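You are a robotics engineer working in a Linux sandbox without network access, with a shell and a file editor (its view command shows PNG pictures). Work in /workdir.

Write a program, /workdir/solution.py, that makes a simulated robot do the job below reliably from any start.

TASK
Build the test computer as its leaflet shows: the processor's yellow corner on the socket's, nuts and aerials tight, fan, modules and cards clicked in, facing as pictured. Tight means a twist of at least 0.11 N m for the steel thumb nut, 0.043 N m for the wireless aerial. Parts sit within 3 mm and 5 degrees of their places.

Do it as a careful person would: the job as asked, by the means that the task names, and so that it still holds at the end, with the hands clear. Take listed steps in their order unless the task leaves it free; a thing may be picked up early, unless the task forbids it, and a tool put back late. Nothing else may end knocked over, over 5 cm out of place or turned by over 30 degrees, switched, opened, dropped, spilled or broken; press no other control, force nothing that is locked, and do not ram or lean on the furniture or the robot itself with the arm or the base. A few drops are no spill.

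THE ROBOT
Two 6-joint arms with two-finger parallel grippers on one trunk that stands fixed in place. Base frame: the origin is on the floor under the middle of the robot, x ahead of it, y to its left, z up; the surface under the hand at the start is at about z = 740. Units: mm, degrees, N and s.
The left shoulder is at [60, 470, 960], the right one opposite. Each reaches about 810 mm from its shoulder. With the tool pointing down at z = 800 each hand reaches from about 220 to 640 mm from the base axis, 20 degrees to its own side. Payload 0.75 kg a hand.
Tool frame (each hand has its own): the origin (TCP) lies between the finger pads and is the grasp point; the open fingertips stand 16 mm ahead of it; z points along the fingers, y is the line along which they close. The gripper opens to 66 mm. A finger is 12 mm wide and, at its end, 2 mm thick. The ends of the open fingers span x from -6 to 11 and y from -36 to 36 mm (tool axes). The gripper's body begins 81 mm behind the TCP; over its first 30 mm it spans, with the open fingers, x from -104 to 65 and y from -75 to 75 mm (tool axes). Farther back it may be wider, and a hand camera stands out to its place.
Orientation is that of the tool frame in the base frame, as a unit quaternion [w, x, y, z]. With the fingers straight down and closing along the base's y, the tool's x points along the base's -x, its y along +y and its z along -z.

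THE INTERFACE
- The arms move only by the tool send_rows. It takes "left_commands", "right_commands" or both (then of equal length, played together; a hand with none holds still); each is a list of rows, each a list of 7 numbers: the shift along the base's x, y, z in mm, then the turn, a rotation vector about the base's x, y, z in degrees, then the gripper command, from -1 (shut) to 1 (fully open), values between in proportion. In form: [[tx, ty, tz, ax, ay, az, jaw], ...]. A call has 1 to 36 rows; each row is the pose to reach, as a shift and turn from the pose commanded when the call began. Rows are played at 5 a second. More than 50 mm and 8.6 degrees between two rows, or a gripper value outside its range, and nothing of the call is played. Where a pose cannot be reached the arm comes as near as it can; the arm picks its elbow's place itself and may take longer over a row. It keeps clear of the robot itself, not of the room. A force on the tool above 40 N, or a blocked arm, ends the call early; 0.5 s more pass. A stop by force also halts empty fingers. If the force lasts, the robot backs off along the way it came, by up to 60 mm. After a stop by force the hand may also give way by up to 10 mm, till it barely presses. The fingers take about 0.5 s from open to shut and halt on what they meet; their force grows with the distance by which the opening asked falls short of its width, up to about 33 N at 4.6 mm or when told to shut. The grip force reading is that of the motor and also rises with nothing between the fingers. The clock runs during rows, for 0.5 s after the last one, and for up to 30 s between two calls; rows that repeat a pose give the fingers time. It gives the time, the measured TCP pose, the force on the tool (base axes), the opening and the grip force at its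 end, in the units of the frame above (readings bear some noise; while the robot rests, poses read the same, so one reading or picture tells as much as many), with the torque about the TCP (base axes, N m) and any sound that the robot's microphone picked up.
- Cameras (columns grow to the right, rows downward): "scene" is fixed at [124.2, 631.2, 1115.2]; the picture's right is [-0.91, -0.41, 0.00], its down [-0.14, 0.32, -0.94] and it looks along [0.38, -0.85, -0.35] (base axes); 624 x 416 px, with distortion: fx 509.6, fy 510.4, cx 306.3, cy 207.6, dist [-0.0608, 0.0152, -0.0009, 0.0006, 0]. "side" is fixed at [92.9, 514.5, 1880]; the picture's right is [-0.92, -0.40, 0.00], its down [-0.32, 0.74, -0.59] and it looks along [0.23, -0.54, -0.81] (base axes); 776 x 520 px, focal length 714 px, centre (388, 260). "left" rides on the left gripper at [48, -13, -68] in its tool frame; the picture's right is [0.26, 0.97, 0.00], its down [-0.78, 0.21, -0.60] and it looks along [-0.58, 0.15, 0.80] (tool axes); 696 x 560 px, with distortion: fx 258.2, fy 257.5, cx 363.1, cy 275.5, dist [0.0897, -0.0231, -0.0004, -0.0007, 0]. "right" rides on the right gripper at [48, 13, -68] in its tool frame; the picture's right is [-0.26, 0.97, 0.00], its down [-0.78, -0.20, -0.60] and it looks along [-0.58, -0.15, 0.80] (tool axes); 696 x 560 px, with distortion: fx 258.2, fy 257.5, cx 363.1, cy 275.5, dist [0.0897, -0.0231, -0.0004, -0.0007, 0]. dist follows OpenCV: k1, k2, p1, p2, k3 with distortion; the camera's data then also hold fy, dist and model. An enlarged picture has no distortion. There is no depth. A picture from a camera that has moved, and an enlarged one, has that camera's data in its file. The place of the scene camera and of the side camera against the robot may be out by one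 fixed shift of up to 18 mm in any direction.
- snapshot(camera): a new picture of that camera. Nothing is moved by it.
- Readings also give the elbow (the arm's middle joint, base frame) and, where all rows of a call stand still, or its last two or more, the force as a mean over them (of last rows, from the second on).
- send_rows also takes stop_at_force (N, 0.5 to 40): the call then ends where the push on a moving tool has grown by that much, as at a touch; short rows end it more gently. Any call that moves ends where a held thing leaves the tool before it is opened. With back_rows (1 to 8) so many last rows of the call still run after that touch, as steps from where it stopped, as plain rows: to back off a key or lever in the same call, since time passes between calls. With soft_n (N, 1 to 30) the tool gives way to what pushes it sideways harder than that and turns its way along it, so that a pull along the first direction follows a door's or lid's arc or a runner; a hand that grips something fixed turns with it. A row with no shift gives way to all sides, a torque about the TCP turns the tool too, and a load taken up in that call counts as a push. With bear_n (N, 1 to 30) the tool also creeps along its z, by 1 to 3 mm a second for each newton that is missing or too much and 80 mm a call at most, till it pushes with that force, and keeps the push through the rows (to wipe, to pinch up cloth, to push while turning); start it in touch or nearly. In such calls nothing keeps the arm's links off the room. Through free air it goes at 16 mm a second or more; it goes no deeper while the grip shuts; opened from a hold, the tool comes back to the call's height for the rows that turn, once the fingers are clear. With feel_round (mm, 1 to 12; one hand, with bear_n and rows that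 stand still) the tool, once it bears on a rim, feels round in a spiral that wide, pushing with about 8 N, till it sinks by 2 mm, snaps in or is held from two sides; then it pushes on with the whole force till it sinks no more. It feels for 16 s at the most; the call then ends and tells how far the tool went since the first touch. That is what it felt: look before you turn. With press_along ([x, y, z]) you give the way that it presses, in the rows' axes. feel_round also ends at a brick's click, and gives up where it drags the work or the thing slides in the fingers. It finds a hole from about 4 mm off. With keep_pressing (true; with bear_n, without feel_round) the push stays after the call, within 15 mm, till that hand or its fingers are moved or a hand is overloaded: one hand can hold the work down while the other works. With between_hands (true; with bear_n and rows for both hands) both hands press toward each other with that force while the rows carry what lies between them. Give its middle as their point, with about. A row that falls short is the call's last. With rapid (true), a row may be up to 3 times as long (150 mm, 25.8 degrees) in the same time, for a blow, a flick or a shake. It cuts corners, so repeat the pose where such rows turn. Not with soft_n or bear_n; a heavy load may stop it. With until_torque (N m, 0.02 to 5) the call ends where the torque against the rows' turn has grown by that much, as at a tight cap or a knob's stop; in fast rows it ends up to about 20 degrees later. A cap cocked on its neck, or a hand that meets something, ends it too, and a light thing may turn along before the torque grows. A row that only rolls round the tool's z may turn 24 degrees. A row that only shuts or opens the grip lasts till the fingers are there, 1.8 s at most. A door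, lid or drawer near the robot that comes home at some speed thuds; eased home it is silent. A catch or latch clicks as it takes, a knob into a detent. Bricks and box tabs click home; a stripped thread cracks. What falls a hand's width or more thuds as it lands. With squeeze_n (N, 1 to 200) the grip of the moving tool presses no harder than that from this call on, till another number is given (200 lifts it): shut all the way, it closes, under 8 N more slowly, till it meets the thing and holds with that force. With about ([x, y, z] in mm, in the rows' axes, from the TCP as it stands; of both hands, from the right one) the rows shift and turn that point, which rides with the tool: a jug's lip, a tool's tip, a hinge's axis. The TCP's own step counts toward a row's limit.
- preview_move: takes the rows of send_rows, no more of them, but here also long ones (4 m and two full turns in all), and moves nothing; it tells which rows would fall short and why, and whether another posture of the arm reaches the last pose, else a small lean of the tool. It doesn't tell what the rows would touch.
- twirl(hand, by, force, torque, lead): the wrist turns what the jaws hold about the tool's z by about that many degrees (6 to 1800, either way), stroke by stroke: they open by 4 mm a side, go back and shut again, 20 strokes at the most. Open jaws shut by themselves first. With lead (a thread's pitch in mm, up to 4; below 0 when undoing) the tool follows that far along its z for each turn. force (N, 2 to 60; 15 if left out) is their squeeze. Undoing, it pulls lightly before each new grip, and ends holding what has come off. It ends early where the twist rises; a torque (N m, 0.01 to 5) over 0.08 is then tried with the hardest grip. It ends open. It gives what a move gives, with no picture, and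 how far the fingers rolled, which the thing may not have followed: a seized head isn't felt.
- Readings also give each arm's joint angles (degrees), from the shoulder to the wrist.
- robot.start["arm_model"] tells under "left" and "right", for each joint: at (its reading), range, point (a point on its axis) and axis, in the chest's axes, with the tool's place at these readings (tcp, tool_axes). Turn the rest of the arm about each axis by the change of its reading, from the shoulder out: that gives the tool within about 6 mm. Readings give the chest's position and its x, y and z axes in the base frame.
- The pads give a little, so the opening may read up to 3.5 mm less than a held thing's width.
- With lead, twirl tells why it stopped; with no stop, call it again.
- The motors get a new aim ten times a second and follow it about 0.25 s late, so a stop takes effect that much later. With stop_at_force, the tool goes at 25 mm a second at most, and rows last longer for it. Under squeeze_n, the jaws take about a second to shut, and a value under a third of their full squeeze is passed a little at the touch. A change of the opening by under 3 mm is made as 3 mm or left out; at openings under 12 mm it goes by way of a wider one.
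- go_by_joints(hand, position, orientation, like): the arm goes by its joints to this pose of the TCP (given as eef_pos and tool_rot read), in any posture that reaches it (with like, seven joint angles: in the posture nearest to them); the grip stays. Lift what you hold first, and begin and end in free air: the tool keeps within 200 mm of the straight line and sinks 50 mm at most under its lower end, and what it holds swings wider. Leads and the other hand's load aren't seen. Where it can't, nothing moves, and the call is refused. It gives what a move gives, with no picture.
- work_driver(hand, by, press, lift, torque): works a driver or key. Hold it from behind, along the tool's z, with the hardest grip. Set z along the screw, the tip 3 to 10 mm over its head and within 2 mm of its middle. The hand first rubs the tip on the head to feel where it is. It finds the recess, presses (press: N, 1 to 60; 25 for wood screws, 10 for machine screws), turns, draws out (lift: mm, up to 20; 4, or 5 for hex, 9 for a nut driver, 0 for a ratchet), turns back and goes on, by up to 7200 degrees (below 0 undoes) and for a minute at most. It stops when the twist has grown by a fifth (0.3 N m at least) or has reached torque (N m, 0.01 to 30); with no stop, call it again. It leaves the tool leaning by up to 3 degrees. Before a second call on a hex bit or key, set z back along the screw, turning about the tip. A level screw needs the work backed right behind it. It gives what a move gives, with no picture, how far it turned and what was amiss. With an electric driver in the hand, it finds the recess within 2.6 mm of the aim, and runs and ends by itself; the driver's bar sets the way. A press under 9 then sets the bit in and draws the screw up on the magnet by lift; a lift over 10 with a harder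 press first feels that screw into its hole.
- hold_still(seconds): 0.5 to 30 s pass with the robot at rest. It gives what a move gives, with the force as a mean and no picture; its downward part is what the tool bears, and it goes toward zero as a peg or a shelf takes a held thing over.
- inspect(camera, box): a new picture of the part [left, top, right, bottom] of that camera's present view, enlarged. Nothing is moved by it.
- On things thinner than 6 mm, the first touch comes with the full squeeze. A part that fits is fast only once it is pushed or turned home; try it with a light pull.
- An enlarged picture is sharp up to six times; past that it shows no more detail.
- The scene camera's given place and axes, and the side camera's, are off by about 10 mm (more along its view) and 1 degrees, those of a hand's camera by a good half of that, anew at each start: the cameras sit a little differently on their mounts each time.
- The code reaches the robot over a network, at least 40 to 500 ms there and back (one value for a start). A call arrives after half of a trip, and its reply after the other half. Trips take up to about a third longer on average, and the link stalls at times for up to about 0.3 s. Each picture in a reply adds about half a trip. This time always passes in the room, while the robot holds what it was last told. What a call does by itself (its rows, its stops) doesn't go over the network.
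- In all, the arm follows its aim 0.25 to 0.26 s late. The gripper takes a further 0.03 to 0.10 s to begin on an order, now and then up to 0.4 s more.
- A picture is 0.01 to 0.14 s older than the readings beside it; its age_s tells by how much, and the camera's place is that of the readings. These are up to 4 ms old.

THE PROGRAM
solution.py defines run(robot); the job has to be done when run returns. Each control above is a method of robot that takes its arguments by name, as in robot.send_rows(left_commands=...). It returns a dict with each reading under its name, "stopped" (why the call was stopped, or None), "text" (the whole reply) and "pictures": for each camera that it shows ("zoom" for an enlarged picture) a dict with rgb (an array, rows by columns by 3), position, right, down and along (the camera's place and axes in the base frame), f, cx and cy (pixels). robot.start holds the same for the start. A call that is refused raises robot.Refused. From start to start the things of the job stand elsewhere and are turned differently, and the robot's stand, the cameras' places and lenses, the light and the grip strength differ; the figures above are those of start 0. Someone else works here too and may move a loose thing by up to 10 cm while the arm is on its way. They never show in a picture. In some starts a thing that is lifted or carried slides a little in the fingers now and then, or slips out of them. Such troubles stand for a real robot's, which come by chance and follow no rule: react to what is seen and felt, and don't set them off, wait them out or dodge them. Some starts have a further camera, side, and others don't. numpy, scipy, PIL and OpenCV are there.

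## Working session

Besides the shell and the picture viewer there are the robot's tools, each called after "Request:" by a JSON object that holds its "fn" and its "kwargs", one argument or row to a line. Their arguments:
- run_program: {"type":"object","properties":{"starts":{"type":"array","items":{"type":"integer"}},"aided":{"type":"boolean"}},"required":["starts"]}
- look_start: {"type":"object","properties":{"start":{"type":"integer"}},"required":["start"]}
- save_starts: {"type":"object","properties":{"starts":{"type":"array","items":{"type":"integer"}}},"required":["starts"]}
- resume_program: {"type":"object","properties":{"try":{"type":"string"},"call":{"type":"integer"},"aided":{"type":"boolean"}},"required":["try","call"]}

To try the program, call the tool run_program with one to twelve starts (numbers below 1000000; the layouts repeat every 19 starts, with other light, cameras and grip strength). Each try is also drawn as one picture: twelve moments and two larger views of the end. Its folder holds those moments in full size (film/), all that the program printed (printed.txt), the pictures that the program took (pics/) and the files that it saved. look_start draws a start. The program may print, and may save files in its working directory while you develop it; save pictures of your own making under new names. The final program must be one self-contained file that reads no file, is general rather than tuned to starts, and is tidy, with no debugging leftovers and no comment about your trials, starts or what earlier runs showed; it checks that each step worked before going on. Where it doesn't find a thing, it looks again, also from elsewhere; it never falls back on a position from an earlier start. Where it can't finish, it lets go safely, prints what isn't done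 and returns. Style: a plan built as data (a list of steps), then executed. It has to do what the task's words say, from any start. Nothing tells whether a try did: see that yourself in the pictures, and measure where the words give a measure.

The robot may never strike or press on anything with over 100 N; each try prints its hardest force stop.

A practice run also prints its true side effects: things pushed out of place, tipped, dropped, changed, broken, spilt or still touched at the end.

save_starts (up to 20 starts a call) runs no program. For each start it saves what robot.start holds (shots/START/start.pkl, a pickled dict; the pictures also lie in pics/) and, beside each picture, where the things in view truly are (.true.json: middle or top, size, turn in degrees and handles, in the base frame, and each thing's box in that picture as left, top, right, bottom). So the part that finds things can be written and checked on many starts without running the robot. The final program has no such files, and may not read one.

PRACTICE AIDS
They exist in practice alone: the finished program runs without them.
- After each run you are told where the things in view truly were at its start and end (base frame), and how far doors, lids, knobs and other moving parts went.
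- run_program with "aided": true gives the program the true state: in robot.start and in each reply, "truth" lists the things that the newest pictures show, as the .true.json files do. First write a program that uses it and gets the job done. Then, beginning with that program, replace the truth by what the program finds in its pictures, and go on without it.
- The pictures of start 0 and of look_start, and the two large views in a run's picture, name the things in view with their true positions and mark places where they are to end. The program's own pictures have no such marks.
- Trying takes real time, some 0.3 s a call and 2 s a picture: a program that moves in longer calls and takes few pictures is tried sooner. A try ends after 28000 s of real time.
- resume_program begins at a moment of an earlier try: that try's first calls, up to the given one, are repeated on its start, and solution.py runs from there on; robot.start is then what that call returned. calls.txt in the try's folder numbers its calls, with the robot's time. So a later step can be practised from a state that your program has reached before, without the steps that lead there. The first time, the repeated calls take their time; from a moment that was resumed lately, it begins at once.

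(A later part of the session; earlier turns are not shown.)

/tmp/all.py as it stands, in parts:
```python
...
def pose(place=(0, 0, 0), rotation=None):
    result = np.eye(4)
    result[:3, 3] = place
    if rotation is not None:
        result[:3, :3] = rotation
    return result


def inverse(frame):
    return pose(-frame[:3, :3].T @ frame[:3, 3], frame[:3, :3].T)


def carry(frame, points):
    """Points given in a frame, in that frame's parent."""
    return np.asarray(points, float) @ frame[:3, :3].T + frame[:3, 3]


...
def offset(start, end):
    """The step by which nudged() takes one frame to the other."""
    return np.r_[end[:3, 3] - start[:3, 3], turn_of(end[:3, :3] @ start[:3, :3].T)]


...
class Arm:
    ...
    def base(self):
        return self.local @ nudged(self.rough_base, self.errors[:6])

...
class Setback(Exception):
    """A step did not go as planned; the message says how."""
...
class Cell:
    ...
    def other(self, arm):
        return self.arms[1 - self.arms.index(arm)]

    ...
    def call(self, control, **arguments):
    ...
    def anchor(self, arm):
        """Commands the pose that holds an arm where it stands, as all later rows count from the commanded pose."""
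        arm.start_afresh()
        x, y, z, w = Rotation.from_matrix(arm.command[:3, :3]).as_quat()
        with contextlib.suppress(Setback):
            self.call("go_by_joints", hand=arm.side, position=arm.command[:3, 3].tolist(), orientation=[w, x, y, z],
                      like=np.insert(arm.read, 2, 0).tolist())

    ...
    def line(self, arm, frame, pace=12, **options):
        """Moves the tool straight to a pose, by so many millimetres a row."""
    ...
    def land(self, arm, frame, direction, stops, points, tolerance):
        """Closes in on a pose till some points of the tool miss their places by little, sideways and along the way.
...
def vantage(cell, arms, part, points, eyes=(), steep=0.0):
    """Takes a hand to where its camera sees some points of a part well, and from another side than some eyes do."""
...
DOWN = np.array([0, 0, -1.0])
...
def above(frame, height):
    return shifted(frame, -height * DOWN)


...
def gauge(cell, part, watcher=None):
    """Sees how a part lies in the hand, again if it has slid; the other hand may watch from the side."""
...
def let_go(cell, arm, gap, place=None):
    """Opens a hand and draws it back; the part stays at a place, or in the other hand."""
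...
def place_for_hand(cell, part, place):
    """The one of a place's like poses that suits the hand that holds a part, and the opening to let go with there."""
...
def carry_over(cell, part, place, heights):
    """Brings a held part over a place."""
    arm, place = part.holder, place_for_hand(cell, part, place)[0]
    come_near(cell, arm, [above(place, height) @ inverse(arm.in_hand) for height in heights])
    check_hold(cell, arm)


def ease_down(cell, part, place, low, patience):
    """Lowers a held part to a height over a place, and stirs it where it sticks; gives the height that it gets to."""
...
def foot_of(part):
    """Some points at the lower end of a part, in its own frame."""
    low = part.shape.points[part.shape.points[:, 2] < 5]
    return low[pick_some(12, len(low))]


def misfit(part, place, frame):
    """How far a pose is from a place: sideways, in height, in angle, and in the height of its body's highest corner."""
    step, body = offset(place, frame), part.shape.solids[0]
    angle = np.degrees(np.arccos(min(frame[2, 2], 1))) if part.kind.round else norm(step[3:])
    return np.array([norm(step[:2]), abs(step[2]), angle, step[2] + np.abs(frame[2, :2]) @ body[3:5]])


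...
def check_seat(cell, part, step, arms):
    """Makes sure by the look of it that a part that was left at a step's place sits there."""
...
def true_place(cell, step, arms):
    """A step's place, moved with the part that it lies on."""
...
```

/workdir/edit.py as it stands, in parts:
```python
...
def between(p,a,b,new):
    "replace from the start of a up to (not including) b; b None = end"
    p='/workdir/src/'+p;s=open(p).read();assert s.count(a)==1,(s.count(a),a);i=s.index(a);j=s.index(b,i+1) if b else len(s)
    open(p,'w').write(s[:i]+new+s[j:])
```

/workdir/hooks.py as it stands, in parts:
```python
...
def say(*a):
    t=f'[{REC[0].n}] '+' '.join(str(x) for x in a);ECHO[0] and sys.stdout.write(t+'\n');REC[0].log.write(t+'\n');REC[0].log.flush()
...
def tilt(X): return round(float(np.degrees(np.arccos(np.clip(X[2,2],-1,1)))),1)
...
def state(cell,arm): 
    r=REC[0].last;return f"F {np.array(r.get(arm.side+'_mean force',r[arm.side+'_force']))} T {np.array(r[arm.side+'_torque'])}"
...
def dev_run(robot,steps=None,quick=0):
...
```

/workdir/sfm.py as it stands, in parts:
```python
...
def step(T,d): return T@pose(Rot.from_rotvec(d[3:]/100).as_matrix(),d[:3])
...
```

```bash
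cd /workdir && cat hooks.py && cat build.py && cat lg.py && cat edit.py
```

```text
import pickle,time,os,io,traceback,glob
from PIL import Image
np.set_printoptions(precision=2,suppress=True,linewidth=200)
G=globals()
class Rec:
    def __init__(s,robot,n=0): s.r=robot;s.n=n;s.start=robot.start;s.Refused=robot.Refused;s.last=None;s.log=open('log.txt','a');s.t=0
    def __getattr__(s,name):
        def f(**k):
            s.n+=1;r=getattr(s.r,name)(**k)
            if 'left_eef_pos' in r: s.last=r;s.t=r.get('time_s',0)
            extra=[l for l in r['text'].split('\n') if not l.startswith(('left_','right_','time_s','chest')) and 'joints allow' not in l and 'stops so far' not in l and name not in('snapshot','inspect')]
            if extra: say('   >>',name,' / '.join(extra)[:300])
            return r
        return f
REC=[None];ECHO=[False];import sys
def say(*a):
    t=f'[{REC[0].n}] '+' '.join(str(x) for x in a);ECHO[0] and sys.stdout.write(t+'\n');REC[0].log.write(t+'\n');REC[0].log.flush()
NAMED={k:v for k,v in G.items() if isinstance(v,(Kind,Shape,Thing))}
NAMED.update({k+'.shape':v.shape for k,v in list(NAMED.items()) if isinstance(v,Kind)})
IDS={id(v):k for k,v in NAMED.items()}
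class Pk(pickle.Pickler):
    def persistent_id(s,o):
        if id(o) in IDS: return IDS[id(o)]
        if isinstance(o,Rec): return '@robot'
        if isinstance(o,type) and G.get(o.__name__) is o and o.__module__==Cell.__module__: return '#'+o.__name__
class Un(pickle.Unpickler):
    def persistent_load(s,k): return REC[0] if k=='@robot' else G[k[1:]] if k[0]=='#' else NAMED[k]
def checkpoint(cell,label):
    g=cell.__dict__.pop('grips',None)
    with open(f'ck_{REC[0].n:04d}_{label.replace(" ","_")}.pkl','wb') as f: Pk(f).dump((REC[0].n,cell))
    cell.grips=g
def begin(robot):
    REC[0]=Rec(robot)
    if RESUME:
        n,cell=Un(open(glob.glob('/workdir/runs/'+RESUME+'*')[0],'rb')).load();REC[0].n=n
        say('resumed; joint mismatch',[np.abs(a.read-Arm(a.side,robot.start).read).max().round(2) for a in cell.arms])
    else:
        cell=Cell(REC[0]);cell.grips=all_grips();take_stock(cell);checkpoint(cell,'stock')
    for a in cell.arms: a.__dict__.setdefault('hold_failed',False)
    for t in cell.things: t.__dict__.setdefault("turned",0.)
    cell.grips=all_grips();return cell
def overlay(v,items,size=(330,264)):
    k=2;im=np.ascontiguousarray(cv2.resize((255*(v.rgb/255.)**(1/1.3)).astype(np.uint8),None,fx=k,fy=k,interpolation=cv2.INTER_CUBIC));U=[]
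    for sh,X in items:
        u=(v.project(carry(X,sh.outline(carry(inverse(X),v.camera[:3,3]))[0]))+.5)*k-.5;U.append(u)
    u=np.clip(U[0],0,im.shape[1::-1]) if len(U[0]) else np.array([[0,0],im.shape[1::-1]]);c=(u.min(0)+u.max(0))/2;h=float(np.clip(max((u.max(0)-u.min(0))*[.5,.625])*1.35,60,im.shape[1]/2))
    im=cv2.resize(cv2.getRectSubPix(im,(int(2*h),int(1.6*h)),(float(c[0]),float(c[1]))),size,interpolation=cv2.INTER_AREA)
    for j,u in enumerate(U):
        for p in (u-c)*size[0]/int(2*h)+np.array(size)/2-.5:
            if np.abs(p).max()<2000: cv2.circle(im,(int(p[0]*16),int(p[1]*16)),12,((255,0,255),(0,255,0))[j>0],-1,cv2.LINE_AA,4)
    return im
def shot(label,views,items):
    os.makedirs('dbg',exist_ok=True);im=np.hstack([overlay(v,items) for v in views]);cv2.putText(im,f'{REC[0].n} {label}',(3,14),0,.45,(255,255,0),1)
    Image.fromarray(im).save(f'dbg/{REC[0].n:04d}_{label.replace(" ","_")}.jpg',quality=88)
def pack(v): return None if v is None else dict(picture=v.picture,camera=v.camera,free=np.packbits(v.free>.5),doubt=v.doubt,mat=v.mat,close=pack(v.close),side=v.arm.side)
def keep(label,views,**k):
    if KEEP[0]: os.makedirs('dbg',exist_ok=True);pickle.dump(dict(views=[pack(v) for v in views],**k),open(f'dbg/{REC[0].n:04d}_{label.replace(" ","_")}.pkl','wb'))
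KEEP=[True]
def wrap(name,owner=None):
    def deco(h):
        f=getattr(owner,name) if owner else G[name]
        def g(*a,**k): return h(f,*a,**k)
        setattr(owner,name,g) if owner else G.__setitem__(name,g)
    return deco
def tilt(X): return round(float(np.degrees(np.arccos(np.clip(X[2,2],-1,1)))),1)
@wrap('measure')
def _(f,cell,part,views,*a,**k):
    arm=part.holder;before=arm.in_hand;keep('hand',views,kind=part.name,tool=arm.tool,in_hand=before,grip=arm.grip,others=hiders(cell,part));r=f(cell,part,views,*a,**k)
    say('  measure',part.name,f'sup {r:.2f} gap {arm.gap:.1f}','change',offset(np.eye(4),inverse(PINCH)@arm.in_hand@inverse(before)@PINCH),'doubt',[v.doubt for v in views])
    shot('hand',[v.close or v for v in views],[(part.shape,part.frame)]);return r
@wrap('find',Search)
def _(f,s,kind,*a,**k):
    q,X=f(s,kind,*a,**k)
    if X is not None and a:
        c=carry(X,kind.shape.middle);say('  find',kind.name,f'{q:.2f}',c,'tilt',tilt(X),'moved %.1f %.0f'%apart(X@pose(kind.shape.middle),a[0][0]@pose(kind.shape.middle)),'twins',np.array(s.weighed[-len(kind.twins):]))
        shot('find',[v.sharpest(c) for v in s.views],[(kind.shape,X)]);keep('find',s.views,kind=kind.name,hint=a[0][0],found=X,known=[(IDS.get(id(a)),b) for a,b in s.known])
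    elif q<.33: say('  coarse',kind.name,f'{q:.2f}')
    return q,X
@wrap('solve',Transfer)
def _(f,T):
    T.links=None;t0=time.process_time();r=f(T);a,g,act,tg=r
    say('  plan',T.part.name,a.side,act,f'{time.process_time()-t0:.1f}s',f'{(T.start+T.end).min():.1f}' if not T.links else f'{T.links[0]:.1f} '+' '.join('LR'[l[0]]+':'+l[2] for l in T.links[1]));return r
FITS=[None]
@wrap('fit')
def _(f,*a,**k):
    r=f(*a,**k);FITS[0]=(a,r);return r
@wrap('take')
def _(f,cell,arm,part,grip,width,gap):
    X=part.frame;FITS[0]=None
    try: return f(cell,arm,part,grip,width,gap)
    finally:
        if FITS[0]:
            a,(Y,sup)=FITS[0];say('  take',part.name,arm.side,f'tilt {180-tilt(Y@grip):.0f} open {gap:.0f} sup {sup:.2f} refit',offset(X,Y),f'gap {arm.gap:.1f}/{width}','miss',offset(Y@grip,arm.tool));shot('take',a[2],[(part.shape,Y)])
def part_of(cell,kind): return [t for t in cell.things if t.kind is kind and not t.fitted][0]
def state(cell,arm): 
    r=REC[0].last;return f"F {np.array(r.get(arm.side+'_mean force',r[arm.side+'_force']))} T {np.array(r[arm.side+'_torque'])}"
@wrap('jaws',Cell)
def _(f,cell,arm,gap,**k):
    r=f(cell,arm,gap,**k)
    if gap==0: say('  shut',arm.side,f'gap {arm.gap:.1f} force',r[arm.side+'_finger_force'])
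    return r
@wrap('send',Cell)
def _(f,cell,arm,reads,*a,**k):
    before=arm.read;r=f(cell,arm,reads,*a,**k);moved=next((q for q in reads[::-1] if np.abs(q-reads[-1]).max()>1e-6),before)
    with open('moves.txt','a') as o: o.write(' '.join(f'{v:.3f}' for v in np.r_[REC[0].n,arm.sign,bool(k.get('relax')),k.get('loads') is not None,cell.grips[arm.held.kind].weight if arm.held else 0,before,arm.aim,unchain(arm.sign,arm.command),arm.read,arm.lean,arm.trim,reads[-1]-moved])+'\n')
    return r
@wrap('land',Cell)
def _(f,cell,arm,frame,*a,**k):
    n=REC[0].n;r=f(cell,arm,frame,*a,**k);say('  land',REC[0].n-n,'calls',offset(frame,arm.tool));return r
@wrap('press',Cell)
def _(f,cell,arm,frames,point,forces):
    cell.n_heard=len(cell.heard);r=f(cell,arm,frames,point,forces)
    if VERBOSE[0]: say('    press',len(frames),f'{np.max(forces):.0f}N',(arm.held.frame[:3,3]-point).round(1))
    return r
VERBOSE=[True]
@wrap('seen_at')
def _(f,cell,part,place,*a):
    r=f(cell,part,place,*a);b=FITS[0][0];Y,s=r;say('  seat',part.name,f'{s:.2f}',offset(place,Y));shot('seat',b[2],[(part.shape,Y)]);return r
@wrap('follow_board',Cell)
def _(f,cell,A):
    r=f(cell,A)
    if r[0,3]: say('  board slid',offset(np.eye(4),A))
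    return r
@wrap('weigh',Search)
def _(f,s,kind,*a):
    r=f(s,kind,*a);s.weighed=getattr(s,'weighed',[])+[r[0]];return r
@wrap('best_stroke')
def _(f,cell,part,*a):
    t0=time.process_time();r=f(cell,part,*a);say('  stroke',r[0].side,'spare',r[2],'len',len(r[3])*STROKE_STEP,'tilt',180-tilt(r[3][0]),r[3][0][:3,3],f'{time.process_time()-t0:.1f}s');return r
@wrap('set_in')
def _(f,cell,part,step):
    checkpoint(cell,'held '+part.name);say('  set_in',part.holder.side,'tilt',180-tilt(step.place@inverse(part.holder.in_hand)));return f(cell,part,step)
@wrap('tighten')
def _(f,cell,part,step):
    checkpoint(cell,'loose '+part.name);return f(cell,part,step)
QUICK=[False]
class Enough(Exception): pass
@wrap('send',Cell)
def _(f,cell,arm,reads,*a,**k):
    if 'until_torque' in k and QUICK[0]:
        cell.strokes+=1
        if cell.strokes>QUICK[0]: cell.quick_arm=arm;raise Enough
    try: return f(cell,arm,reads,*a,**k)
    except Stopped as e:
        say('  stopped',e);raise
@wrap('tighten')
def _(f,cell,part,step):
    cell.strokes=0
    try: return f(cell,part,step)
    except Enough:
        arm=cell.quick_arm;cell.jaws(arm,arm.gap+12,squeeze_n=200);draw_back(cell,arm,part);seen_at(cell,part,part.frame,(arm,))
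def dev_run(robot,steps=None,quick=0):
    QUICK[0]=quick;t0=time.time();cell=begin(robot);bad=[0];times=[f'stock {time.time()-t0:.0f}']
    def pr(*a):
        REC[0].log.write('!! '+' '.join(map(str,a))+'\n');REC[0].log.flush();sys.stdout.write(f'!! [{REC[0].n}] '+' '.join(map(str,a))[:200]+'\n');bad[0]+=1
        if bad[0]>4: raise Enough
    G['print']=pr
    for i in steps or range(len(PLAN)):
        if i in cell.__dict__.setdefault('did',set()): continue
        t0=time.time();say('STEP',i,PLAN[i].title,f'sim {REC[0].t:.0f}s');bad[0]=0
        try: carry_out(cell,PLAN[i]);cell.did.add(i);checkpoint(cell,f'done{i}');times.append(f'{i}:{time.time()-t0:.0f}')
        except (Enough,Setback): checkpoint(cell,f'failed{i}');times.append(f'{i}:FAILED');bad[0]=-99;withdraw(cell)
    withdraw(cell);sys.stdout.write(' '.join(times)+f' calls {REC[0].n} sim {REC[0].t:.0f}\n')
import glob,re,sys
out=[]
for f in sorted(glob.glob('/workdir/src/[a-z]_*.py')):
    s=re.sub(r'^from [a-z]_\w+ import \*\n+','',open(f).read(),flags=re.M);out.append(s.strip('\n'))
code='\n\n\n'.join(out)+'\n'
if len(sys.argv)>1:
    code+='\n\nimport sys;sys.path[:0]=["/workdir"]\nexec(compile(%r,"hooks","exec"))\n'%open('/workdir/hooks.py').read()
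    if sys.argv[1]!='-': code+=open(sys.argv[1]).read()
    code+='\nRESUME=%r\n'%(sys.argv[2] if len(sys.argv)>2 else None)
open('/workdir/solution.py','w').write(code);compile(code,'solution.py','exec')
"lg.py RUN first last [skip-regex] : compact log"
import sys,re
run,a,b=sys.argv[1],int(sys.argv[2]),int(sys.argv[3]);skip=sys.argv[4] if len(sys.argv)>4 else 'zzz';n=0
for l in open(f'/workdir/runs/{run}/log.txt'):
    m=re.match(r'\[(\d+)\]',l);n=int(m[1]) if m else n
    if a<=n<=b and 'stops so far' not in l and not re.search(skip,l):
        l=re.sub(r'-?\d+\.\d\d(?=[ \]])',lambda m:m[0] if abs(float(m[0]))<1 and l[:m.start()].count('[')==l[:m.start()].count(']') else f'{float(m[0]):.1f}',l.rstrip())
        for x,y in (('measure','m'),('doubt','d'),('change','ch'),('memory stick','RAM'),('thumb nut','nut'),(' module',''),(' card',''),('send_rows ',''),('; the commanded pose is now the measured one','')): l=l.replace(x,y)
        print(re.sub(r'\[ ','[',re.sub(' +',' ',l)).replace('-0.0','0').replace('0.0 ','0 ')[:170])
def sub(p,*pairs):
    p='/workdir/src/'+p;s=open(p).read()
    for a,b in pairs:
        assert s.count(a)==1,(p,s.count(a),a);s=s.replace(a,b)
    open(p,'w').write(s)
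def between(p,a,b,new):
    "replace from the start of a up to (not including) b; b None = end"
    p='/workdir/src/'+p;s=open(p).read();assert s.count(a)==1,(s.count(a),a);i=s.index(a);j=s.index(b,i+1) if b else len(s)
    open(p,'w').write(s[:i]+new+s[j:])
```

```bash
cd /workdir && cat src/l_survey.py src/n_scene.py
```

```text
from k_cell import *


# ---------------------------------------------------------------- the first look round

SPOTS = [(150, 40), (130, 210), (130, 370), (0, 300), (-130, 370), (-130, 220), (-160, 50)]
UNSEEN = Thing("unseen things", Shape([box(0, 0, 600, 1000, 0, 115)], spacing=100), np.eye(4), veil=1)


def leaflet_shape():
    """The room behind the tray in which the leaflet leans."""
    return Shape([box(290 + 0.35 * low, 0, 240 - 0.7 * low, 480, low, low + 27) for low in range(0, 270, 27)], spacing=60)


def viewpoints(cell, arm, target, distance, steepness=(0, 15, 30, 45), rolls=(-60, -30, 0, 30, 60), room=15):
    """Tool poses, within reach and clear of everything, from which a point shows ahead of the fingers."""
    directions = [rz(heading) @ ry(-tilt) @ [0, 0, -1.0] for tilt in steepness
                  for heading in (range(0, 360, 30) if tilt else [0])]
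    ahead = pose(-(arm.eye[:3, 3] + distance * unit([-0.12, 0, 1])))
    frames = np.array([pose(target, facing(direction, roll + 30 * arm.sign)) @ ahead
                       for direction in directions for roll in rolls])
    frames = frames[arm.margin(frames) > 2]
    if len(frames):
        frames = frames[cell.room(carry_balls(frames, cell.load_balls(arm))).min(1) > room]
    return frames


def effort(arm, frames):
    """About how far an arm has to go to each pose."""
    return norm((arm.true_joints(frames) - arm.read) * [10, 10, 8, 4, 4, 3], axis=-1)


def find_mainboard(cell, arm):
    """Finds the mainboard for one arm, and its camera's place on the gripper."""
    pictures = [cell.robot.start["pictures"][arm.side]]
    for x, y, height in ((330, 110, 270), (390, 40, 300), (300, 220, 330), (420, 160, 330), (270, 30, 260)):
        on_table = arm.base @ pose((x, -y * arm.sign, TABLE + height), facing(rz(25 * arm.sign) @ ry(-28) @ [0, 0, -1], 0))
        if arm.margin(on_table) < 0:
            continue
        cell.travel(arm, on_table)
        pictures.append(cell.robot.snapshot(camera=arm.side)["pictures"][arm.side])
        arm.eye, support = eye_in_tool(pictures[-3:], arm.mount, arm.gap)
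        view = cell.view_of(arm, pictures[-1])
        patch_found = green_patch(view, PCB)
        if support < 0.4 or patch_found is None:
            continue
        middle, angle = patch_found
        for quarter in (0, 90, -90, 180):
            board = pose((*middle, 0), rz(angle + quarter)) @ pose((0, -15, 0))
            guess = cell.view_of(arm, pictures[-1])
            guess.camera = inverse(board) @ view.camera
            found = board_by_specks([guess], 30, 3, 250)
            if found[1] >= 14:
                arm.rough_base = inverse(board) @ arm.rough_base
                arm.learn(guess.read, found[0], found[2])
                return
    raise Setback(f"the {arm.side} hand does not see the mainboard")


def calibrate(cell, arm):
    """Looks at the mainboard from several sides, to learn the arm's errors."""
    views, seen = [], [arm.read]
    for index, (x, y) in enumerate(((-40, 40), (30, 0), (-40, -30), (0, 70), (-50, 10), (20, 50), (-20, -20)) * 2):
        if len(arm.sightings) >= 7:
            break
        frames = viewpoints(cell, arm, (x, 15 - y * arm.sign, PCB), (230, 270)[index % 2], (0, 20, 38), room=25)
        if not len(frames):
            continue
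        novelty = cdist(arm.true_joints(frames) * [3, 2, 1.5, 1, 1, 0.7], np.array(seen) * [3, 2, 1.5, 1, 1, 0.7]).min(1)
        cell.travel(arm, frames[np.argmax(np.minimum(novelty, 45 + 12 * len(seen)) - 0.05 * effort(arm, frames))])
        seen.append(arm.read)
        views.append(cell.look(arm, doubt=(14, 2) if len(arm.sightings) < 3 else (5, 0.7)))
    if len(arm.sightings) < 4:
        raise Setback(f"the {arm.side} hand sees too little of the mainboard")
    arm.eye = refine_eye([view.picture for view in views], arm.eye, arm.gap)
    return views


def refine_eye(pictures, eye, gap):
    frame, _ = fit(Fingers(gap), np.eye(4), [View(picture, eye) for picture in pictures], (0.3, 0.15),
                      (np.eye(4), trust(2, 0.5)))
    return inverse(frame) @ eye


def survey(cell, arm, spots):
    """Pictures of some spots of the table."""
    views = []
    for x, y in spots:
        for distance in (290, 340, 400):
            frames = viewpoints(cell, arm, (x, y, MAT), distance, (0, 12, 24, 36), room=25)
            if len(frames):
                cell.travel(arm, frames[np.argmin(effort(arm, frames) + 900 * frames[:, 2, 2])])
                views.append(cell.look(arm))
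                break
    return views


def look_round(cell):
    """Finds the mainboard with both hands and takes pictures of all the table around it."""
    for arm in cell.arms:
        cell.go(arm, arm.rest)
        arm.rough_base, arm.errors, arm.sightings = pose((0, 0, -TABLE)), np.zeros(21), []
    cell.things, views = [], []
    for arm in cell.arms:
        find_mainboard(cell, arm)
        other = cell.other(arm)
        if not other.sightings:
            other.rough_base = arm.base
        cell.things = [UNSEEN, Thing("leaflet", leaflet_shape(), np.eye(4)), Thing("deck", DECK, arm.base)]
        views += calibrate(cell, arm)
        views += survey(cell, arm, [(x, -y * arm.sign) for x, y in SPOTS])
        cell.go(arm, arm.rest)
    for view in views:
        view.arm.local = np.eye(4)
        if view.doubt > 0.3:
            view.camera = view.arm.tool_at(view.read) @ view.arm.eye
    for arm in cell.arms:
        arm.mat = mat_colour([view for view in views if view.arm is arm])
    for view in views:
        view.mat = view.arm.mat
    return views
from m_grips import *


# ---------------------------------------------------------------- keeping track of the parts

SURE = 0.3
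LEAFLET = Shape([box(0, 0, 1, 420, 0, 297)], spacing=10)


def find_leaflet(views):
    """The leaflet and the room behind it; all the room in which it may lean, if it does not show."""
    lean = pose((-96.4, 0, 5.2), ry(30))
    outline = carry(pose((290, 10, 0)) @ lean, LEAFLET.edges[:, 0])
    views = sorted(views, key=lambda view: -view.shows(view.project(outline)).sum())[:6]
    frames = np.array([pose((x, y, 0), rz(yaw)) @ lean
                       for x, y, yaw in grid(range(235, 350, 5), range(-50, 80, 6), np.arange(-15, 16, 1.5))])
    scores = Search(views, [], []).edge_score(LEAFLET, frames, views, 60)
    frame, support = max((fit(LEAFLET, frame, views, (4, 2.5, 1.5), (frame, trust((10, 10, 1), (0.5, 0.5, 3))))
                          for frame in frames[np.argsort(-scores)[:4]]), key=lambda found: found[1])
    if support < 0.45:
        return Thing("leaflet", leaflet_shape(), np.eye(4), veil=0.6)
    return Thing("leaflet", Shape([box(47, 0, 100, 426, -10, 300)], spacing=30), frame, veil=0.4)


def search_in(cell, views, without=(), *stretch):
    """A search in some views, in which all things but some are known."""
    known = [thing for thing in cell.things if thing.frame is not None and thing not in (UNSEEN, *without)]
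    return Search(views, [(thing.shape, thing.frame) for thing in known],
                  [(FLOOR, np.eye(4), 0.6)] + [(thing.shape, thing.frame, thing.veil) for thing in known], *stretch)


def take_stock(cell):
    """Looks round and finds all the parts."""
    try:
        views = look_round(cell)
    except Setback:
        views = look_round(cell)
    cell.things = [Thing("mainboard", MAINBOARD, np.eye(4), veil=0.4, fitted=True),
                   Thing("tray", TRAY, np.eye(4), veil=1),
                   Thing("deck", DECK, cell.arms[0].base, veil=1), find_leaflet(views)]
    search, doubtful = search_in(cell, views), []
    for kind in KINDS:
        sureness, frame = search.find(kind)
        cell.things.append(Thing(kind.name, kind.shape, frame, kind))
        if frame is not None:
            search.take(kind.shape, frame)
        if sureness < SURE:
            doubtful.append(cell.things[-1])
    for part in doubtful:
        with watchful(cell), contextlib.suppress(Setback):
            locate(cell, part)


@contextlib.contextmanager
def watchful(cell):
    """Keeps the hands above anything that may lie on the table unseen."""
    cell.things.append(UNSEEN)
    try:
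        yield
    finally:
        cell.things.remove(UNSEEN)


def visible_share(cell, arm, eyes, points, part):
    """For each eye, the share of some points that neither the things nor the other arm hide."""
    rays = unit(eyes[:, None] - points)
    steps = np.r_[6:40:6, 45:130:14, 150:260:25][:, None]
    probes = np.insert(points[:, None] + steps * rays[:, :, None], 3, 0, axis=-1)
    free = cell.room(probes, [part, UNSEEN]).min(-1) > 0
    return (free & (ball_gap(probes, cell.arm_balls(cell.other(arm), False)) > 1)).mean(1)


def vantage(cell, arms, part, points, eyes=(), steep=0.0):
    """Takes a hand to where its camera sees some points of a part well, and from another side than some eyes do."""
    target, options = points.mean(0), []
    for arm in arms:
        frames = np.concatenate([viewpoints(cell, arm, target, distance, (0, 18, 35, 50), room=14).reshape(-1, 4, 4)
                                 for distance in (190, 240, 300, 370)])
        if len(frames):
            frames = frames[ball_gap(carry_balls(frames, coarse_hand(OPEN)), cell.arm_balls(cell.other(arm))) > 25]
        if not len(frames):
            continue
        cameras = (frames @ arm.eye)[:, :3, 3]
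        sides = unit(cameras - target)
        novelty = np.minimum(cdist(sides, unit(np.array(eyes) - target)).min(1), 1) if len(eyes) else 0
        worth = novelty + steep * sides[:, 2] - 0.003 * norm(cameras - target, axis=1) - 0.0003 * effort(arm, frames)
        worth += 0.1 * cell.whims(len(frames)) - 0.5 * np.exp(-arm.margin(frames) / 6)
        if part.holder:
            worth += np.minimum(specks_in_sight(frames @ arm.eye), 50) / 60
        some = np.argsort(-worth)[:260]
        worth = worth[some] + 2.5 * visible_share(cell, arm, cameras[some], points, part)
        options += [(worth[index], arm, frames[some[index]]) for index in np.argsort(-worth)[:24:4]]
    for _, arm, frame in sorted(options, key=lambda option: -option[0]):
        way = cell.route(arm, arm.read_for(frame))
        if way is not None:
            cell.follow(arm, way)
            return arm
    return None


def examine(cell, part, arms):
    """Looks at a lying part from several sides, and fits it there or nearby; gives how sure that is."""
    views, sureness = [], 0
    for count in range(1, 5):
        points = carry(part.frame, part.shape.points[pick_some(8, len(part.shape.points))])
        eyes = [view.camera[:3, 3] for view in views]
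        arm = (vantage(cell, arms[:1], part, points, eyes, 0.2 if views else 2)
               or vantage(cell, arms[1:], part, points, eyes, 0.2 if views else 2))
        if arm is None:
            break
        views.append(cell.look(arm, part.middle + 1.25 * (carry(part.frame, part.shape.corners) - part.middle)))
        if count >= (3 if part.kind is NUT else 2):
            search = search_in(cell, views, [part], part.middle[:2] - 130, part.middle[:2] + 130)
            sureness, frame = search.find(part.kind, [part.frame])
            moved = frame is not None and norm(carry(frame, part.shape.middle) - part.middle) > 0.5 * part.shape.radius
            if sureness > 0.6 * SURE:
                part.frame = frame
            if moved or sureness > SURE or sureness < 0.6 * SURE:
                return 0.99 * SURE * (sureness > 0.6 * SURE) if moved else sureness
    return sureness


def seek(cell, part):
    """Looks over the whole table for a part whose place is not known."""
    part.frame, views = None, []
    with watchful(cell):
        for arm in cell.arms:
            cell.go(cell.other(arm), cell.other(arm).rest)
            views += survey(cell, arm, [(x, -y * arm.sign) for x, y in SPOTS + [(0, 70)]])
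    part.frame = search_in(cell, views).find(part.kind)[1]


def locate(cell, part):
    """Makes sure where a lying part is."""
    for attempt in range(5):
        if part.frame is None:
            seek(cell, part)
        if part.frame is not None:
            sureness = examine(cell, part, sorted(cell.arms, key=lambda arm: norm(arm.shoulder - part.middle)))
            if sureness > SURE * (1 - 0.1 * attempt):
                return
            if sureness < 0.6 * SURE:
                part.frame = None
    raise Setback(f"the {part.name} is not to be found")
```

```bash
cd /workdir && cp -r src bak_src_7 && ./py - <<'E'
from edit import *
between('e_board.py','SLOTS = {','SOCKET =','''SLOTS = {"right memory": (35.9, -31, 132.8, 8.2), "left memory": (35.9, 105, 132.8, 8.2),
         "orange": (-4, -83, 29.2, 8.6), "yellow": (67.9, -83, 56.6, 8.6),
         "graphics": (-58, 50, 8.4, 91.6), "sound": (-100, 75, 8.6, 29.2)}
''')
E
cat > exp.py <<'E'
OFFS=[(0,0),(0,2.2),(2,0),(0,-2.2),(-2,1),(1.5,-2)]
NO=[0]
def feel(cell,arm,force,radius):
    down=(arm.base[:3,:3].T@DOWN).tolist()
    r=cell.call("send_rows",**{arm.side+"_commands":[[0.]*6+[-1.]]*2},bear_n=force,feel_round=radius,press_along=down)
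    say('FEEL',r['stopped'],'|',' / '.join(l for l in r['text'].split('\n') if not l.startswith(('left_','right_','chest'))),state(cell,arm))
    return r
def set_in2(cell, part, step):
    arm, foot = part.holder, foot_of(part)
    say('  set_in',part.holder.side,'tilt',180-tilt(step.place@inverse(part.holder.in_hand)))
    carry_over(cell, part, step.place, step.mouth + np.array([14, 20, 9]))
    watcher = vantage(cell, [cell.other(arm)], part, carry(part.frame, foot), [(arm.tool @ arm.eye)[:3, 3]], -0.5)
    goal, cell.heard = true_place(cell, step, (arm, watcher)), ""
    off=OFFS[NO[0]%6];NO[0]+=1
    for attempt in range(3):
        gauge(cell, part, watcher)
        place, gap = place_for_hand(cell, part, goal)
        aim=place@pose((*off,0)) if attempt==0 else place
        say('OFFSET',offset(place,aim))
        cell.land(arm, above(aim, step.mouth + 2.5) @ inverse(arm.in_hand), DOWN, (8, 4), carry(arm.in_hand, foot),(step.play, 2))
        ease_down(cell, part, aim, step.catch, 1)
        say('before',offset(place,part.frame))
        feel(cell,arm,22,3)
        say('after',offset(place,part.frame))
        cell.anchor(arm)
        say('anchored',offset(place,part.frame),state(cell,arm))
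        gauge(cell, part, watcher)
        say('gauged',offset(place,part.frame))
        aside, height, angle, _ = misfit(part, place, part.frame)
        if "snap" in cell.heard:
            let_go(cell, arm, gap, place)
            return check_seat(cell, part, step, (arm, watcher))
        cell.line(arm, above(arm.tool, step.mouth + 14 - height), 5, relax=True)
    arm.hold_failed = True
    raise Setback(f"the {part.name} does not go in")
set_in=set_in2
def run(robot): dev_run(robot,steps=[5,6,7,8,9,10])
E
./py build.py exp.py
```

```text
(no output)
```

Request:
{"fn": "run_program", "kwargs": {
  "starts": [0,3]
}}

```text
start 0: the program ran to its end; ended at 782 s after 443 calls; force stops 0; side effects: none; picture: runs/038_start0/film.png
truly, at the start (base frame, mm): processor middle [320.0, 80.0, 765.0], turned -90.0 degrees; copper heat sink middle [299.0, 169.0, 767.0], turned -71.0 degrees; steel thumb nut middle [542.0, 106.0, 759.0], turned -170.0 degrees; steel thumb nut middle [590.0, -116.0, 748.0], turned -131.0 degrees; cooler fan middle [400.0, 80.0, 759.0], turned -90.0 degrees; red memory stick middle [495.0, -305.0, 773.0], turned -90.0 degrees; red memory stick middle [495.0, -350.0, 773.0], turned -90.0 degrees; yellow power module middle [528.0, -475.0, 756.0], turned -90.0 degrees; orange drive module middle [450.0, -415.0, 778.0], turned -90.0 degrees; graphics card middle [334.0, -472.0, 760.0], turned 162.0 degrees; blue sound card middle [315.0, -372.0, 780.0], turned -90.0 degrees; wireless aerial middle [540.0, 200.0, 803.0], turned -90.0 degrees; wireless aerial middle [485.0, 145.0, 803.0], turned -90.0 degrees; test bench mainboard middle [440.0, -120.0, 774.0], turned -90.0 degrees; computer parts board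 middle [425.0, -120.0, 751.0], turned -90.0 degrees; test computer leaflet middle [751.0, -116.0, 873.0], turned -99.0 degrees
truly, at the end (base frame, mm): processor middle [321.0, 80.0, 765.0], turned -90.0 degrees; copper heat sink middle [299.0, 170.0, 767.0], turned -71.0 degrees; steel thumb nut middle [543.0, 106.0, 759.0], turned -170.0 degrees; steel thumb nut middle [590.0, -116.0, 748.0], turned -131.0 degrees; cooler fan middle [400.0, 80.0, 759.0], turned -90.0 degrees; red memory stick middle [478.0, -17.0, 790.0], turned 89.0 degrees; red memory stick middle [475.0, -153.0, 790.0], turned -91.0 degrees; yellow power module middle [505.0, -205.0, 792.0], turned -91.0 degrees; orange drive module middle [433.0, -204.0, 795.0], turned -90.0 degrees; graphics card middle [382.0, -69.0, 804.0], turned -92.0 degrees; blue sound card middle [341.0, -44.0, 797.0], turned -91.0 degrees; wireless aerial middle [540.0, 200.0, 803.0], turned -90.0 degrees; wireless aerial middle [485.0, 145.0, 803.0], turned -90.0 degrees
!! [309] graphics card clicked in: the right arm was stopped in row 6 (right hand): the held thing left the tool; the commanded pose is now the measured one
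!! [309] graphics card clicked in: the graphics card has slipped from the right hand
stock 128 5:58 6:84 7:59 8:125 9:135 10:69 calls 443 sim 782

start 3: the program ran to its end; ended at 924 s after 445 calls; force stops 0; side effects: none; picture: runs/038_start3/film.png
truly, at the start (base frame, mm): processor middle [370.0, 180.0, 765.0], turned -90.0 degrees; copper heat sink middle [378.0, 296.0, 767.0], turned -100.0 degrees; steel thumb nut middle [509.0, 355.0, 748.0], turned -167.0 degrees; steel thumb nut middle [641.0, 239.0, 748.0], turned 75.0 degrees; cooler fan middle [450.0, 180.0, 759.0], turned -90.0 degrees; red memory stick middle [545.0, -205.0, 773.0], turned -90.0 degrees; red memory stick middle [545.0, -250.0, 773.0], turned -90.0 degrees; yellow power module middle [613.0, -376.0, 756.0], turned -90.0 degrees; orange drive module middle [500.0, -315.0, 778.0], turned -90.0 degrees; graphics card middle [425.0, -272.0, 787.0], turned -90.0 degrees; blue sound card middle [365.0, -272.0, 780.0], turned -90.0 degrees; wireless aerial middle [590.0, 300.0, 803.0], turned -90.0 degrees; wireless aerial middle [535.0, 245.0, 803.0], turned -90.0 degrees; test bench mainboard middle [490.0, -20.0, 774.0], turned -90.0 degrees; computer parts board middle [475.0, -20.0, 751.0], turned -90.0 degrees
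truly, at the end (base frame, mm): processor middle [370.0, 180.0, 765.0], turned -90.0 degrees; copper heat sink middle [378.0, 296.0, 767.0], turned -100.0 degrees; steel thumb nut middle [509.0, 355.0, 748.0], turned -167.0 degrees; steel thumb nut middle [641.0, 239.0, 748.0], turned 75.0 degrees; cooler fan middle [450.0, 180.0, 759.0], turned -90.0 degrees; red memory stick middle [525.0, 86.0, 790.0], turned 91.0 degrees; red memory stick middle [526.0, -50.0, 790.0], turned -89.0 degrees; yellow power module middle [559.0, -102.0, 792.0], turned -90.0 degrees; orange drive module middle [487.0, -103.0, 795.0], turned 90.0 degrees; graphics card middle [431.0, 30.0, 804.0], turned -90.0 degrees; blue sound card middle [390.0, 56.0, 797.0], turned -90.0 degrees; wireless aerial middle [590.0, 300.0, 803.0], turned -90.0 degrees; wireless aerial middle [535.0, 245.0, 803.0], turned -90.0 degrees
stock 108 5:176 6:76 7:108 8:130 9:82 10:68 calls 445 sim 924
```

```bash
cd /workdir && for r in 038_start0 038_start3; do echo == $r; grep -E "STEP|OFFSET|before|FEEL|after|anchored|gauged|set_in|slid|seat" runs/$r/log.txt | grep -v ">>" | sed -E 's/time_s: [0-9.]+ \/ //; s/ +/ /g' | cut -c1-330; done
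```

```text
== 038_start0
[72] STEP 5 left memory stick clicked in sim 164s
[93] set_in right tilt 20.099999999999994
[99] OFFSET [0. 0. 0. 0. 0. 0.]
[105] before [-0.54 1.76 5.26 0.54 0.03 -0.04]
[106] FEEL stopped in row 2 (right hand): it sank and bears again, or is held from two sides; the commanded pose is now the measured one | right joints allow a turn about the tool's z of: [290.0, -50.0] / the right tool went since the first touch: [1.3, -1.4, -6.5] / heard: snap / stopped in row 2 (right hand): it sank and bears
[106] after [ 0.68 -0.1 -1.23 0.54 -0.07 -0.02]
[107] anchored [ 0.49 -0.47 -0.93 0.43 -0.07 -0.04] F [-4.5 -6.9 -6. ] T [ 0.16 -0.19 0.07]
[110] gauged [ 0.23 -1.25 -0.5 -0.88 0.21 -0.18]
[115] seat memory stick 0.61 [ 0.23 -0.51 0. -0.73 0.17 -0.11]
[115] STEP 6 right memory stick clicked in sim 248s
[134] set_in right tilt 0.30000000000001137
[139] OFFSET [-0. 2.2 -0. 0. 0. 0. ]
[146] before [-0.6 2.63 5.42 0.22 -0.03 0.04]
[147] FEEL stopped in row 2 (right hand): it sank and bears again, or is held from two sides; the commanded pose is now the measured one | right joints allow a turn about the tool's z of: [130.0, -210.0] / the right tool went since the first touch: [3.9, 6.4, -9.2] / stopped in row 2 (right hand): it sank and bears again, or is 
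[147] after [ 4.08 9.88 -3.6 0.8 -1.29 0.06]
[148] anchored [ 3.7 9.59 -3.41 0.69 -1.18 0.18] F [-3.2 -1.6 -1.2] T [ 0.04 -0.16 0.01]
[151] gauged [ 2.35 8.18 -1.82 -0.98 0.16 0.26]
[155] OFFSET [0. 0. 0. 0. 0. 0.]
[162] before [-0.43 -0.38 4.24 0.14 0.01 -0.16]
[163] FEEL stopped in row 2 (right hand): it sank and bears again, or is held from two sides; the commanded pose is now the measured one | right joints allow a turn about the tool's z of: [130.0, -210.0] / the right tool went since the first touch: [1.5, 0.6, -5.3] / heard: snap / stopped in row 2 (right hand): it sank and bears
[163] after [ 1.04 0.53 -1.05 0.26 -0.1 -0.27]
[164] anchored [ 0.94 0.42 -0.85 0.26 -0.1 -0.15] F [-2.7 -1.4 -1.3] T [ 0.04 -0.2 0.03]
[167] gauged [ 0.36 0.03 -0.02 0.1 0.09 -0.22]
[173] seat memory stick 0.73 [ 0.34 -0.87 -0.13 -1.06 0.12 -0.23]
[173] STEP 7 orange module clicked in sim 329s
[192] set_in right tilt 1.5
[198] OFFSET [-2. 0. -0. 0. 0. 0.]
[204] before [-1.14 -0.25 4.5 -0.07 -0.37 0.15]
[205] FEEL stopped in row 2 (right hand): it sank and bears again, or is held from two sides; the commanded pose is now the measured one | right joints allow a turn about the tool's z of: [130.0, -210.0] / the right tool went since the first touch: [-0.1, 0.4, -5.3] / heard: snap / stopped in row 2 (right hand): it sank and bear
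[205] after [-1. 0.37 -0.98 0.06 -0.48 -0.07]
[206] anchored [-1. 0.37 -0.88 0.06 -0.48 -0.07] F [1.2 1.1 4.5] T [-0.19 0.14 0.01]
[210] gauged [-0.57 0.03 -0.48 -0.23 0.81 0.02]
[216] seat orange module 0.70 [-0.43 0.49 -0.02 0.19 0.37 0.61]
[216] STEP 8 yellow module clicked in sim 391s
[236] set_in right tilt 47.69999999999999
[242] OFFSET [ 0. 2.2 -0. 0. 0. 0. ]
[248] before [ 1.47 2.8 5.93 0.03 -0.12 -0.2 ]
[249] FEEL None | right joints allow a turn about the tool's z of: [110.0, -230.0] / the right tool went since the first touch: [-3.8, -1.0, -3.6] F [-1.19 -0.66 10.73] T [0.19 0. 0.17]
[249] after [-0.59 1.84 2.37 -0.18 -2.65 -0.73]
[250] anchored [-0.66 1.9 2.59 -0.08 -2.69 -0.84] F [-0.1 0.2 -1.3] T [-0.08 -0.02 -0.03]
[254] board slid [-0.17 -1.17 -0.11 0.01 -0.02 -0.86]
[258] gauged [ 0.54 -0.81 2.99 -8.15 -2.94 -0.32]
[263] OFFSET [0. 0. 0. 0. 0. 0.]
[278] before [ 1.54 -0.26 4.73 -0.06 -0.62 0.27]
[279] FEEL stopped in row 2 (right hand): it sank and bears again, or is held from two sides; the commanded pose is now the measured one | right joints allow a turn about the tool's z of: [120.0, -230.0] / the right tool went since the first touch: [-1.9, -1.1, -5.4] / heard: snap / stopped in row 2 (right hand): it sank and bea
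[279] after [-0.59 -0.7 -0.21 1.07 -0.14 -0.04]
[280] anchored [-0.61 -0.69 -0. 1.11 -0.24 -0.18] F [-0.6 -0.1 -1. ] T [-0.12 -0.1 -0.09]
[284] gauged [-0.52 0.19 0.34 2.16 -0.08 0.22]
[290] seat yellow module 0.64 [ 0.11 -1.21 -0.32 -1.57 -0.62 0.59]
[290] STEP 9 graphics card clicked in sim 515s
[350] set_in left tilt 29.30000000000001
[360] OFFSET [1. 2. 0. 0. 0. 0.]
[379] before [ 0.47 0.64 5.01 -0.13 -0.02 -0.1 ]
[380] FEEL stopped in row 2 (left hand): it sank and bears again, or is held from two sides; the commanded pose is now the measured one | left joints allow a turn about the tool's z of: [120.0, -220.0] / the left tool went since the first touch: [0.4, -0.6, -5.0] / heard: snap / stopped in row 2 (left hand): it sank and bears ag
[380] after [ 0.73 0.37 -0.1 0.29 -0.08 -0.1 ]
[381] anchored [ 0.73 0.47 -0. 0.29 -0.09 -0.1 ] F [ 2.1 -3.8 -2.3] T [0.11 0.15 0. ]
[384] gauged [-0.02 0.67 -0.12 0.06 0.72 -0.43]
[390] seat graphics card 0.59 [ 0.2 -0.09 0.17 -0.01 0.4 -0.35]
[390] STEP 10 sound card clicked in sim 691s
[409] set_in right tilt 10.099999999999994
[416] OFFSET [-2. -1.5 -0. 0. 0. 0. ]
[427] before [-0.77 -1.33 4.98 0.33 -0.32 0.22]
[428] FEEL stopped in row 2 (right hand): it sank and bears again, or is held from two sides; the commanded pose is now the measured one | right joints allow a turn about the tool's z of: [210.0, -130.0] / the right tool went since the first touch: [1.3, 1.1, -5.2] / heard: snap / stopped in row 2 (right hand): it sank and bears
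[428] after [ 0.38 -0.28 -0.32 -0. -0.16 0.32]
[429] anchored [ 0.3 -0.28 -0.22 -0. -0.18 0.48] F [1.4 1.8 1.2] T [-0.15 0.1 0.05]
[433] gauged [-0.06 -0.57 0.2 -0.3 0.59 0.43]
[439] seat sound card 0.64 [-0.01 -0.3 0.81 -0.14 0.87 0.47]
== 038_start3
[62] STEP 5 left memory stick clicked in sim 129s
[96] set_in left tilt 50.30000000000001
[107] OFFSET [0. 0. 0. 0. 0. 0.]
[117] before [ 0.22 -0.63 4.6 -0.67 0.2 0.47]
[118] FEEL None | left joints allow a turn about the tool's z of: [110.0, -240.0] / the left tool went since the first touch: [-0.6, 0.0, -4.2] F [ 0.31 0.43 10.17] T [ 0.1 -0.15 0.18]
[118] after [-0.06 -0.85 0.45 -1.18 -0.19 0.39]
[119] anchored [ 0.03 -0.82 0.61 -1.12 -0.29 0.3 ] F [-0.5 0.4 1.6] T [-0.01 -0.11 -0.1 ]
[122] gauged [ 0.89 -0.05 2.35 0.06 -1.87 0.3 ]
[126] OFFSET [0. 0. 0. 0. 0. 0.]
[139] before [ 1. -0.67 4.88 -0.61 0.22 0.59]
[140] FEEL stopped in row 2 (left hand): it sank and bears again, or is held from two sides; the commanded pose is now the measured one | left joints allow a turn about the tool's z of: [110.0, -240.0] / the left tool went since the first touch: [-1.4, 0.4, -6.3] / heard: snap / stopped in row 2 (left hand): it sank and bears ag
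[140] after [-0.2 -0.71 -1.29 -1.51 -0.16 0.63]
[141] anchored [-0.22 -0.68 -1.21 -1.36 -0.15 0.57] F [-0.5 0.6 0.1] T [ 0. -0.06 -0.11]
[144] gauged [-0.2 -0.41 -0.12 -0.33 0.09 0.36]
[150] seat memory stick 0.70 [-0.09 -0.34 -0.03 -0.14 0.07 0.28]
[150] STEP 6 right memory stick clicked in sim 357s
[168] set_in right tilt 19.69999999999999
[175] OFFSET [-0. 2.2 0. 0. 0. 0. ]
[185] before [ 1.31 2.47 5.21 0.55 -0.38 -0.16]
[186] FEEL stopped in row 2 (right hand): it sank and bears again, or is held from two sides; the commanded pose is now the measured one | right joints allow a turn about the tool's z of: [300.0, -40.0] / the right tool went since the first touch: [-0.1, -2.6, -6.8] / heard: snap / stopped in row 2 (right hand): it sank and bear
[186] after [ 1.7 0.35 -1.26 1.34 -1.5 0.34]
[187] anchored [ 1.6 0.15 -1.16 1.37 -1.5 0.23] F [4. 5.8 3.4] T [-0.14 0.29 -0.09]
[190] gauged [ 0.44 -0.16 -0.36 0.43 0.05 0.25]
[195] seat memory stick 0.69 [ 0.39 -0.39 -0.02 -0.8 0.28 -0.17]
[195] STEP 7 orange module clicked in sim 453s
[214] set_in right tilt 0.8000000000000114
[221] OFFSET [ 2. 0. -0. 0. 0. 0.]
[229] before [ 3.13 0.14 5.12 0.08 -0.46 -0.15]
[230] FEEL None | right joints allow a turn about the tool's z of: [310.0, -30.0] / the right tool went since the first touch: [-3.6, 0.6, -3.5] F [-0.99 -1.67 9.58] T [-0.23 -0.01 0.03]
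[230] after [-0.33 0.2 1.53 -0.43 -0.63 -2.19]
[231] anchored [-0.41 0.03 1.85 -0.55 -0.63 -2.08] F [-3.9 -3.3 -0.4] T [ 0.15 -0.13 -0.02]
[235] gauged [ 0.1 -0.1 3.7 -1. -2. -1.55]
[240] OFFSET [0. 0. 0. 0. 0. 0.]
[247] before [ 0.95 -0.09 4.37 0.23 -0.16 0.04]
[248] FEEL stopped in row 2 (right hand): it sank and bears again, or is held from two sides; the commanded pose is now the measured one | right joints allow a turn about the tool's z of: [310.0, -30.0] / the right tool went since the first touch: [0.1, 0.6, -5.3] / heard: snap / stopped in row 2 (right hand): it sank and bears 
[248] after [ 0.78 0.05 -1.1 -0.46 0.16 -0.09]
[249] anchored [ 0.51 0.04 -0.72 -0.46 0.28 -0.09] F [-5.4 -3.6 -3.5] T [ 0.15 -0.14 0. ]
[253] gauged [ 0.33 -0.07 -0.18 -0.59 0.07 -0.62]
[259] seat orange module 0.74 [ 0.39 0.19 -0.08 -0.18 0.02 -0.83]
[259] STEP 8 yellow module clicked in sim 564s
[328] set_in right tilt 20.30000000000001
[334] OFFSET [ 0. -2.2 0. 0. 0. 0. ]
[341] before [-0.42 -0.45 4.84 0.24 -0.16 0.12]
[342] FEEL stopped in row 2 (right hand): it sank and bears again, or is held from two sides; the commanded pose is now the measured one | right joints allow a turn about the tool's z of: [130.0, -220.0] / the right tool went since the first touch: [1.0, 0.5, -5.2] / heard: snap / stopped in row 2 (right hand): it sank and bears
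[342] after [ 0.68 0.1 -0.48 0.48 -0.39 0.19]
[343] anchored [ 0.59 0. -0.16 0.35 -0.39 0.28] F [ 3.7 2. -0.7] T [-0.17 -0.01 -0.03]
[348] gauged [ 0.35 0.07 0.22 -0.04 -0.16 0.3 ]
[354] seat yellow module 0.71 [ 0.34 -0.68 -0.38 -1.04 0.1 0.25]
[354] STEP 9 graphics card clicked in sim 741s
[371] set_in right tilt 20.0
[376] OFFSET [ 1. 2. -0. 0. 0. 0.]
[385] before [ 0.67 1.37 5.53 -0.05 0.17 0.07]
[386] FEEL stopped in row 2 (right hand): it sank and bears again, or is held from two sides; the commanded pose is now the measured one | right joints allow a turn about the tool's z of: [40.0, -300.0] / the right tool went since the first touch: [-1.4, -0.9, -5.4] / heard: snap / stopped in row 2 (right hand): it sank and bear
[386] after [ 0.79 -1.03 -0.04 -1.68 -1.5 -0.63]
[387] anchored [ 0.66 -0.88 0.06 -1.52 -1.49 -0.62] F [-2.7 -2.9 -0.7] T [ 0.19 -0.11 -0.03]
[390] gauged [ 0.45 0.26 0.42 -0.02 -1.38 -0.27]
[395] seat graphics card 0.66 [ 0.48 0.23 0.52 -0.1 -1.41 -0.31]
[395] STEP 10 sound card clicked in sim 828s
[414] set_in right tilt 9.900000000000006
[421] OFFSET [-2. -1.5 -0. 0. 0. 0. ]
[428] before [-1.75 -1.09 7.47 0.17 -0.27 0.02]
[429] FEEL stopped in row 2 (right hand): it sank and bears again, or is held from two sides; the commanded pose is now the measured one | right joints allow a turn about the tool's z of: [210.0, -130.0] / the right tool went since the first touch: [2.7, 3.2, -6.0] / heard: snap / stopped in row 2 (right hand): it sank and bears
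[429] after [ 1.05 1.22 1.46 -0.56 -0.56 0.18]
[430] anchored [ 1.2 1.32 1.48 -0.56 -0.72 0.09] F [ 6.6 10.1 3.2] T [-0.16 0.12 0.06]
[435] gauged [ 0.07 -0.2 0.74 -2.23 0.53 -0.08]
[441] seat sound card 0.69 [ 0.08 0.34 0.93 -1.36 0.53 -0.06]
```

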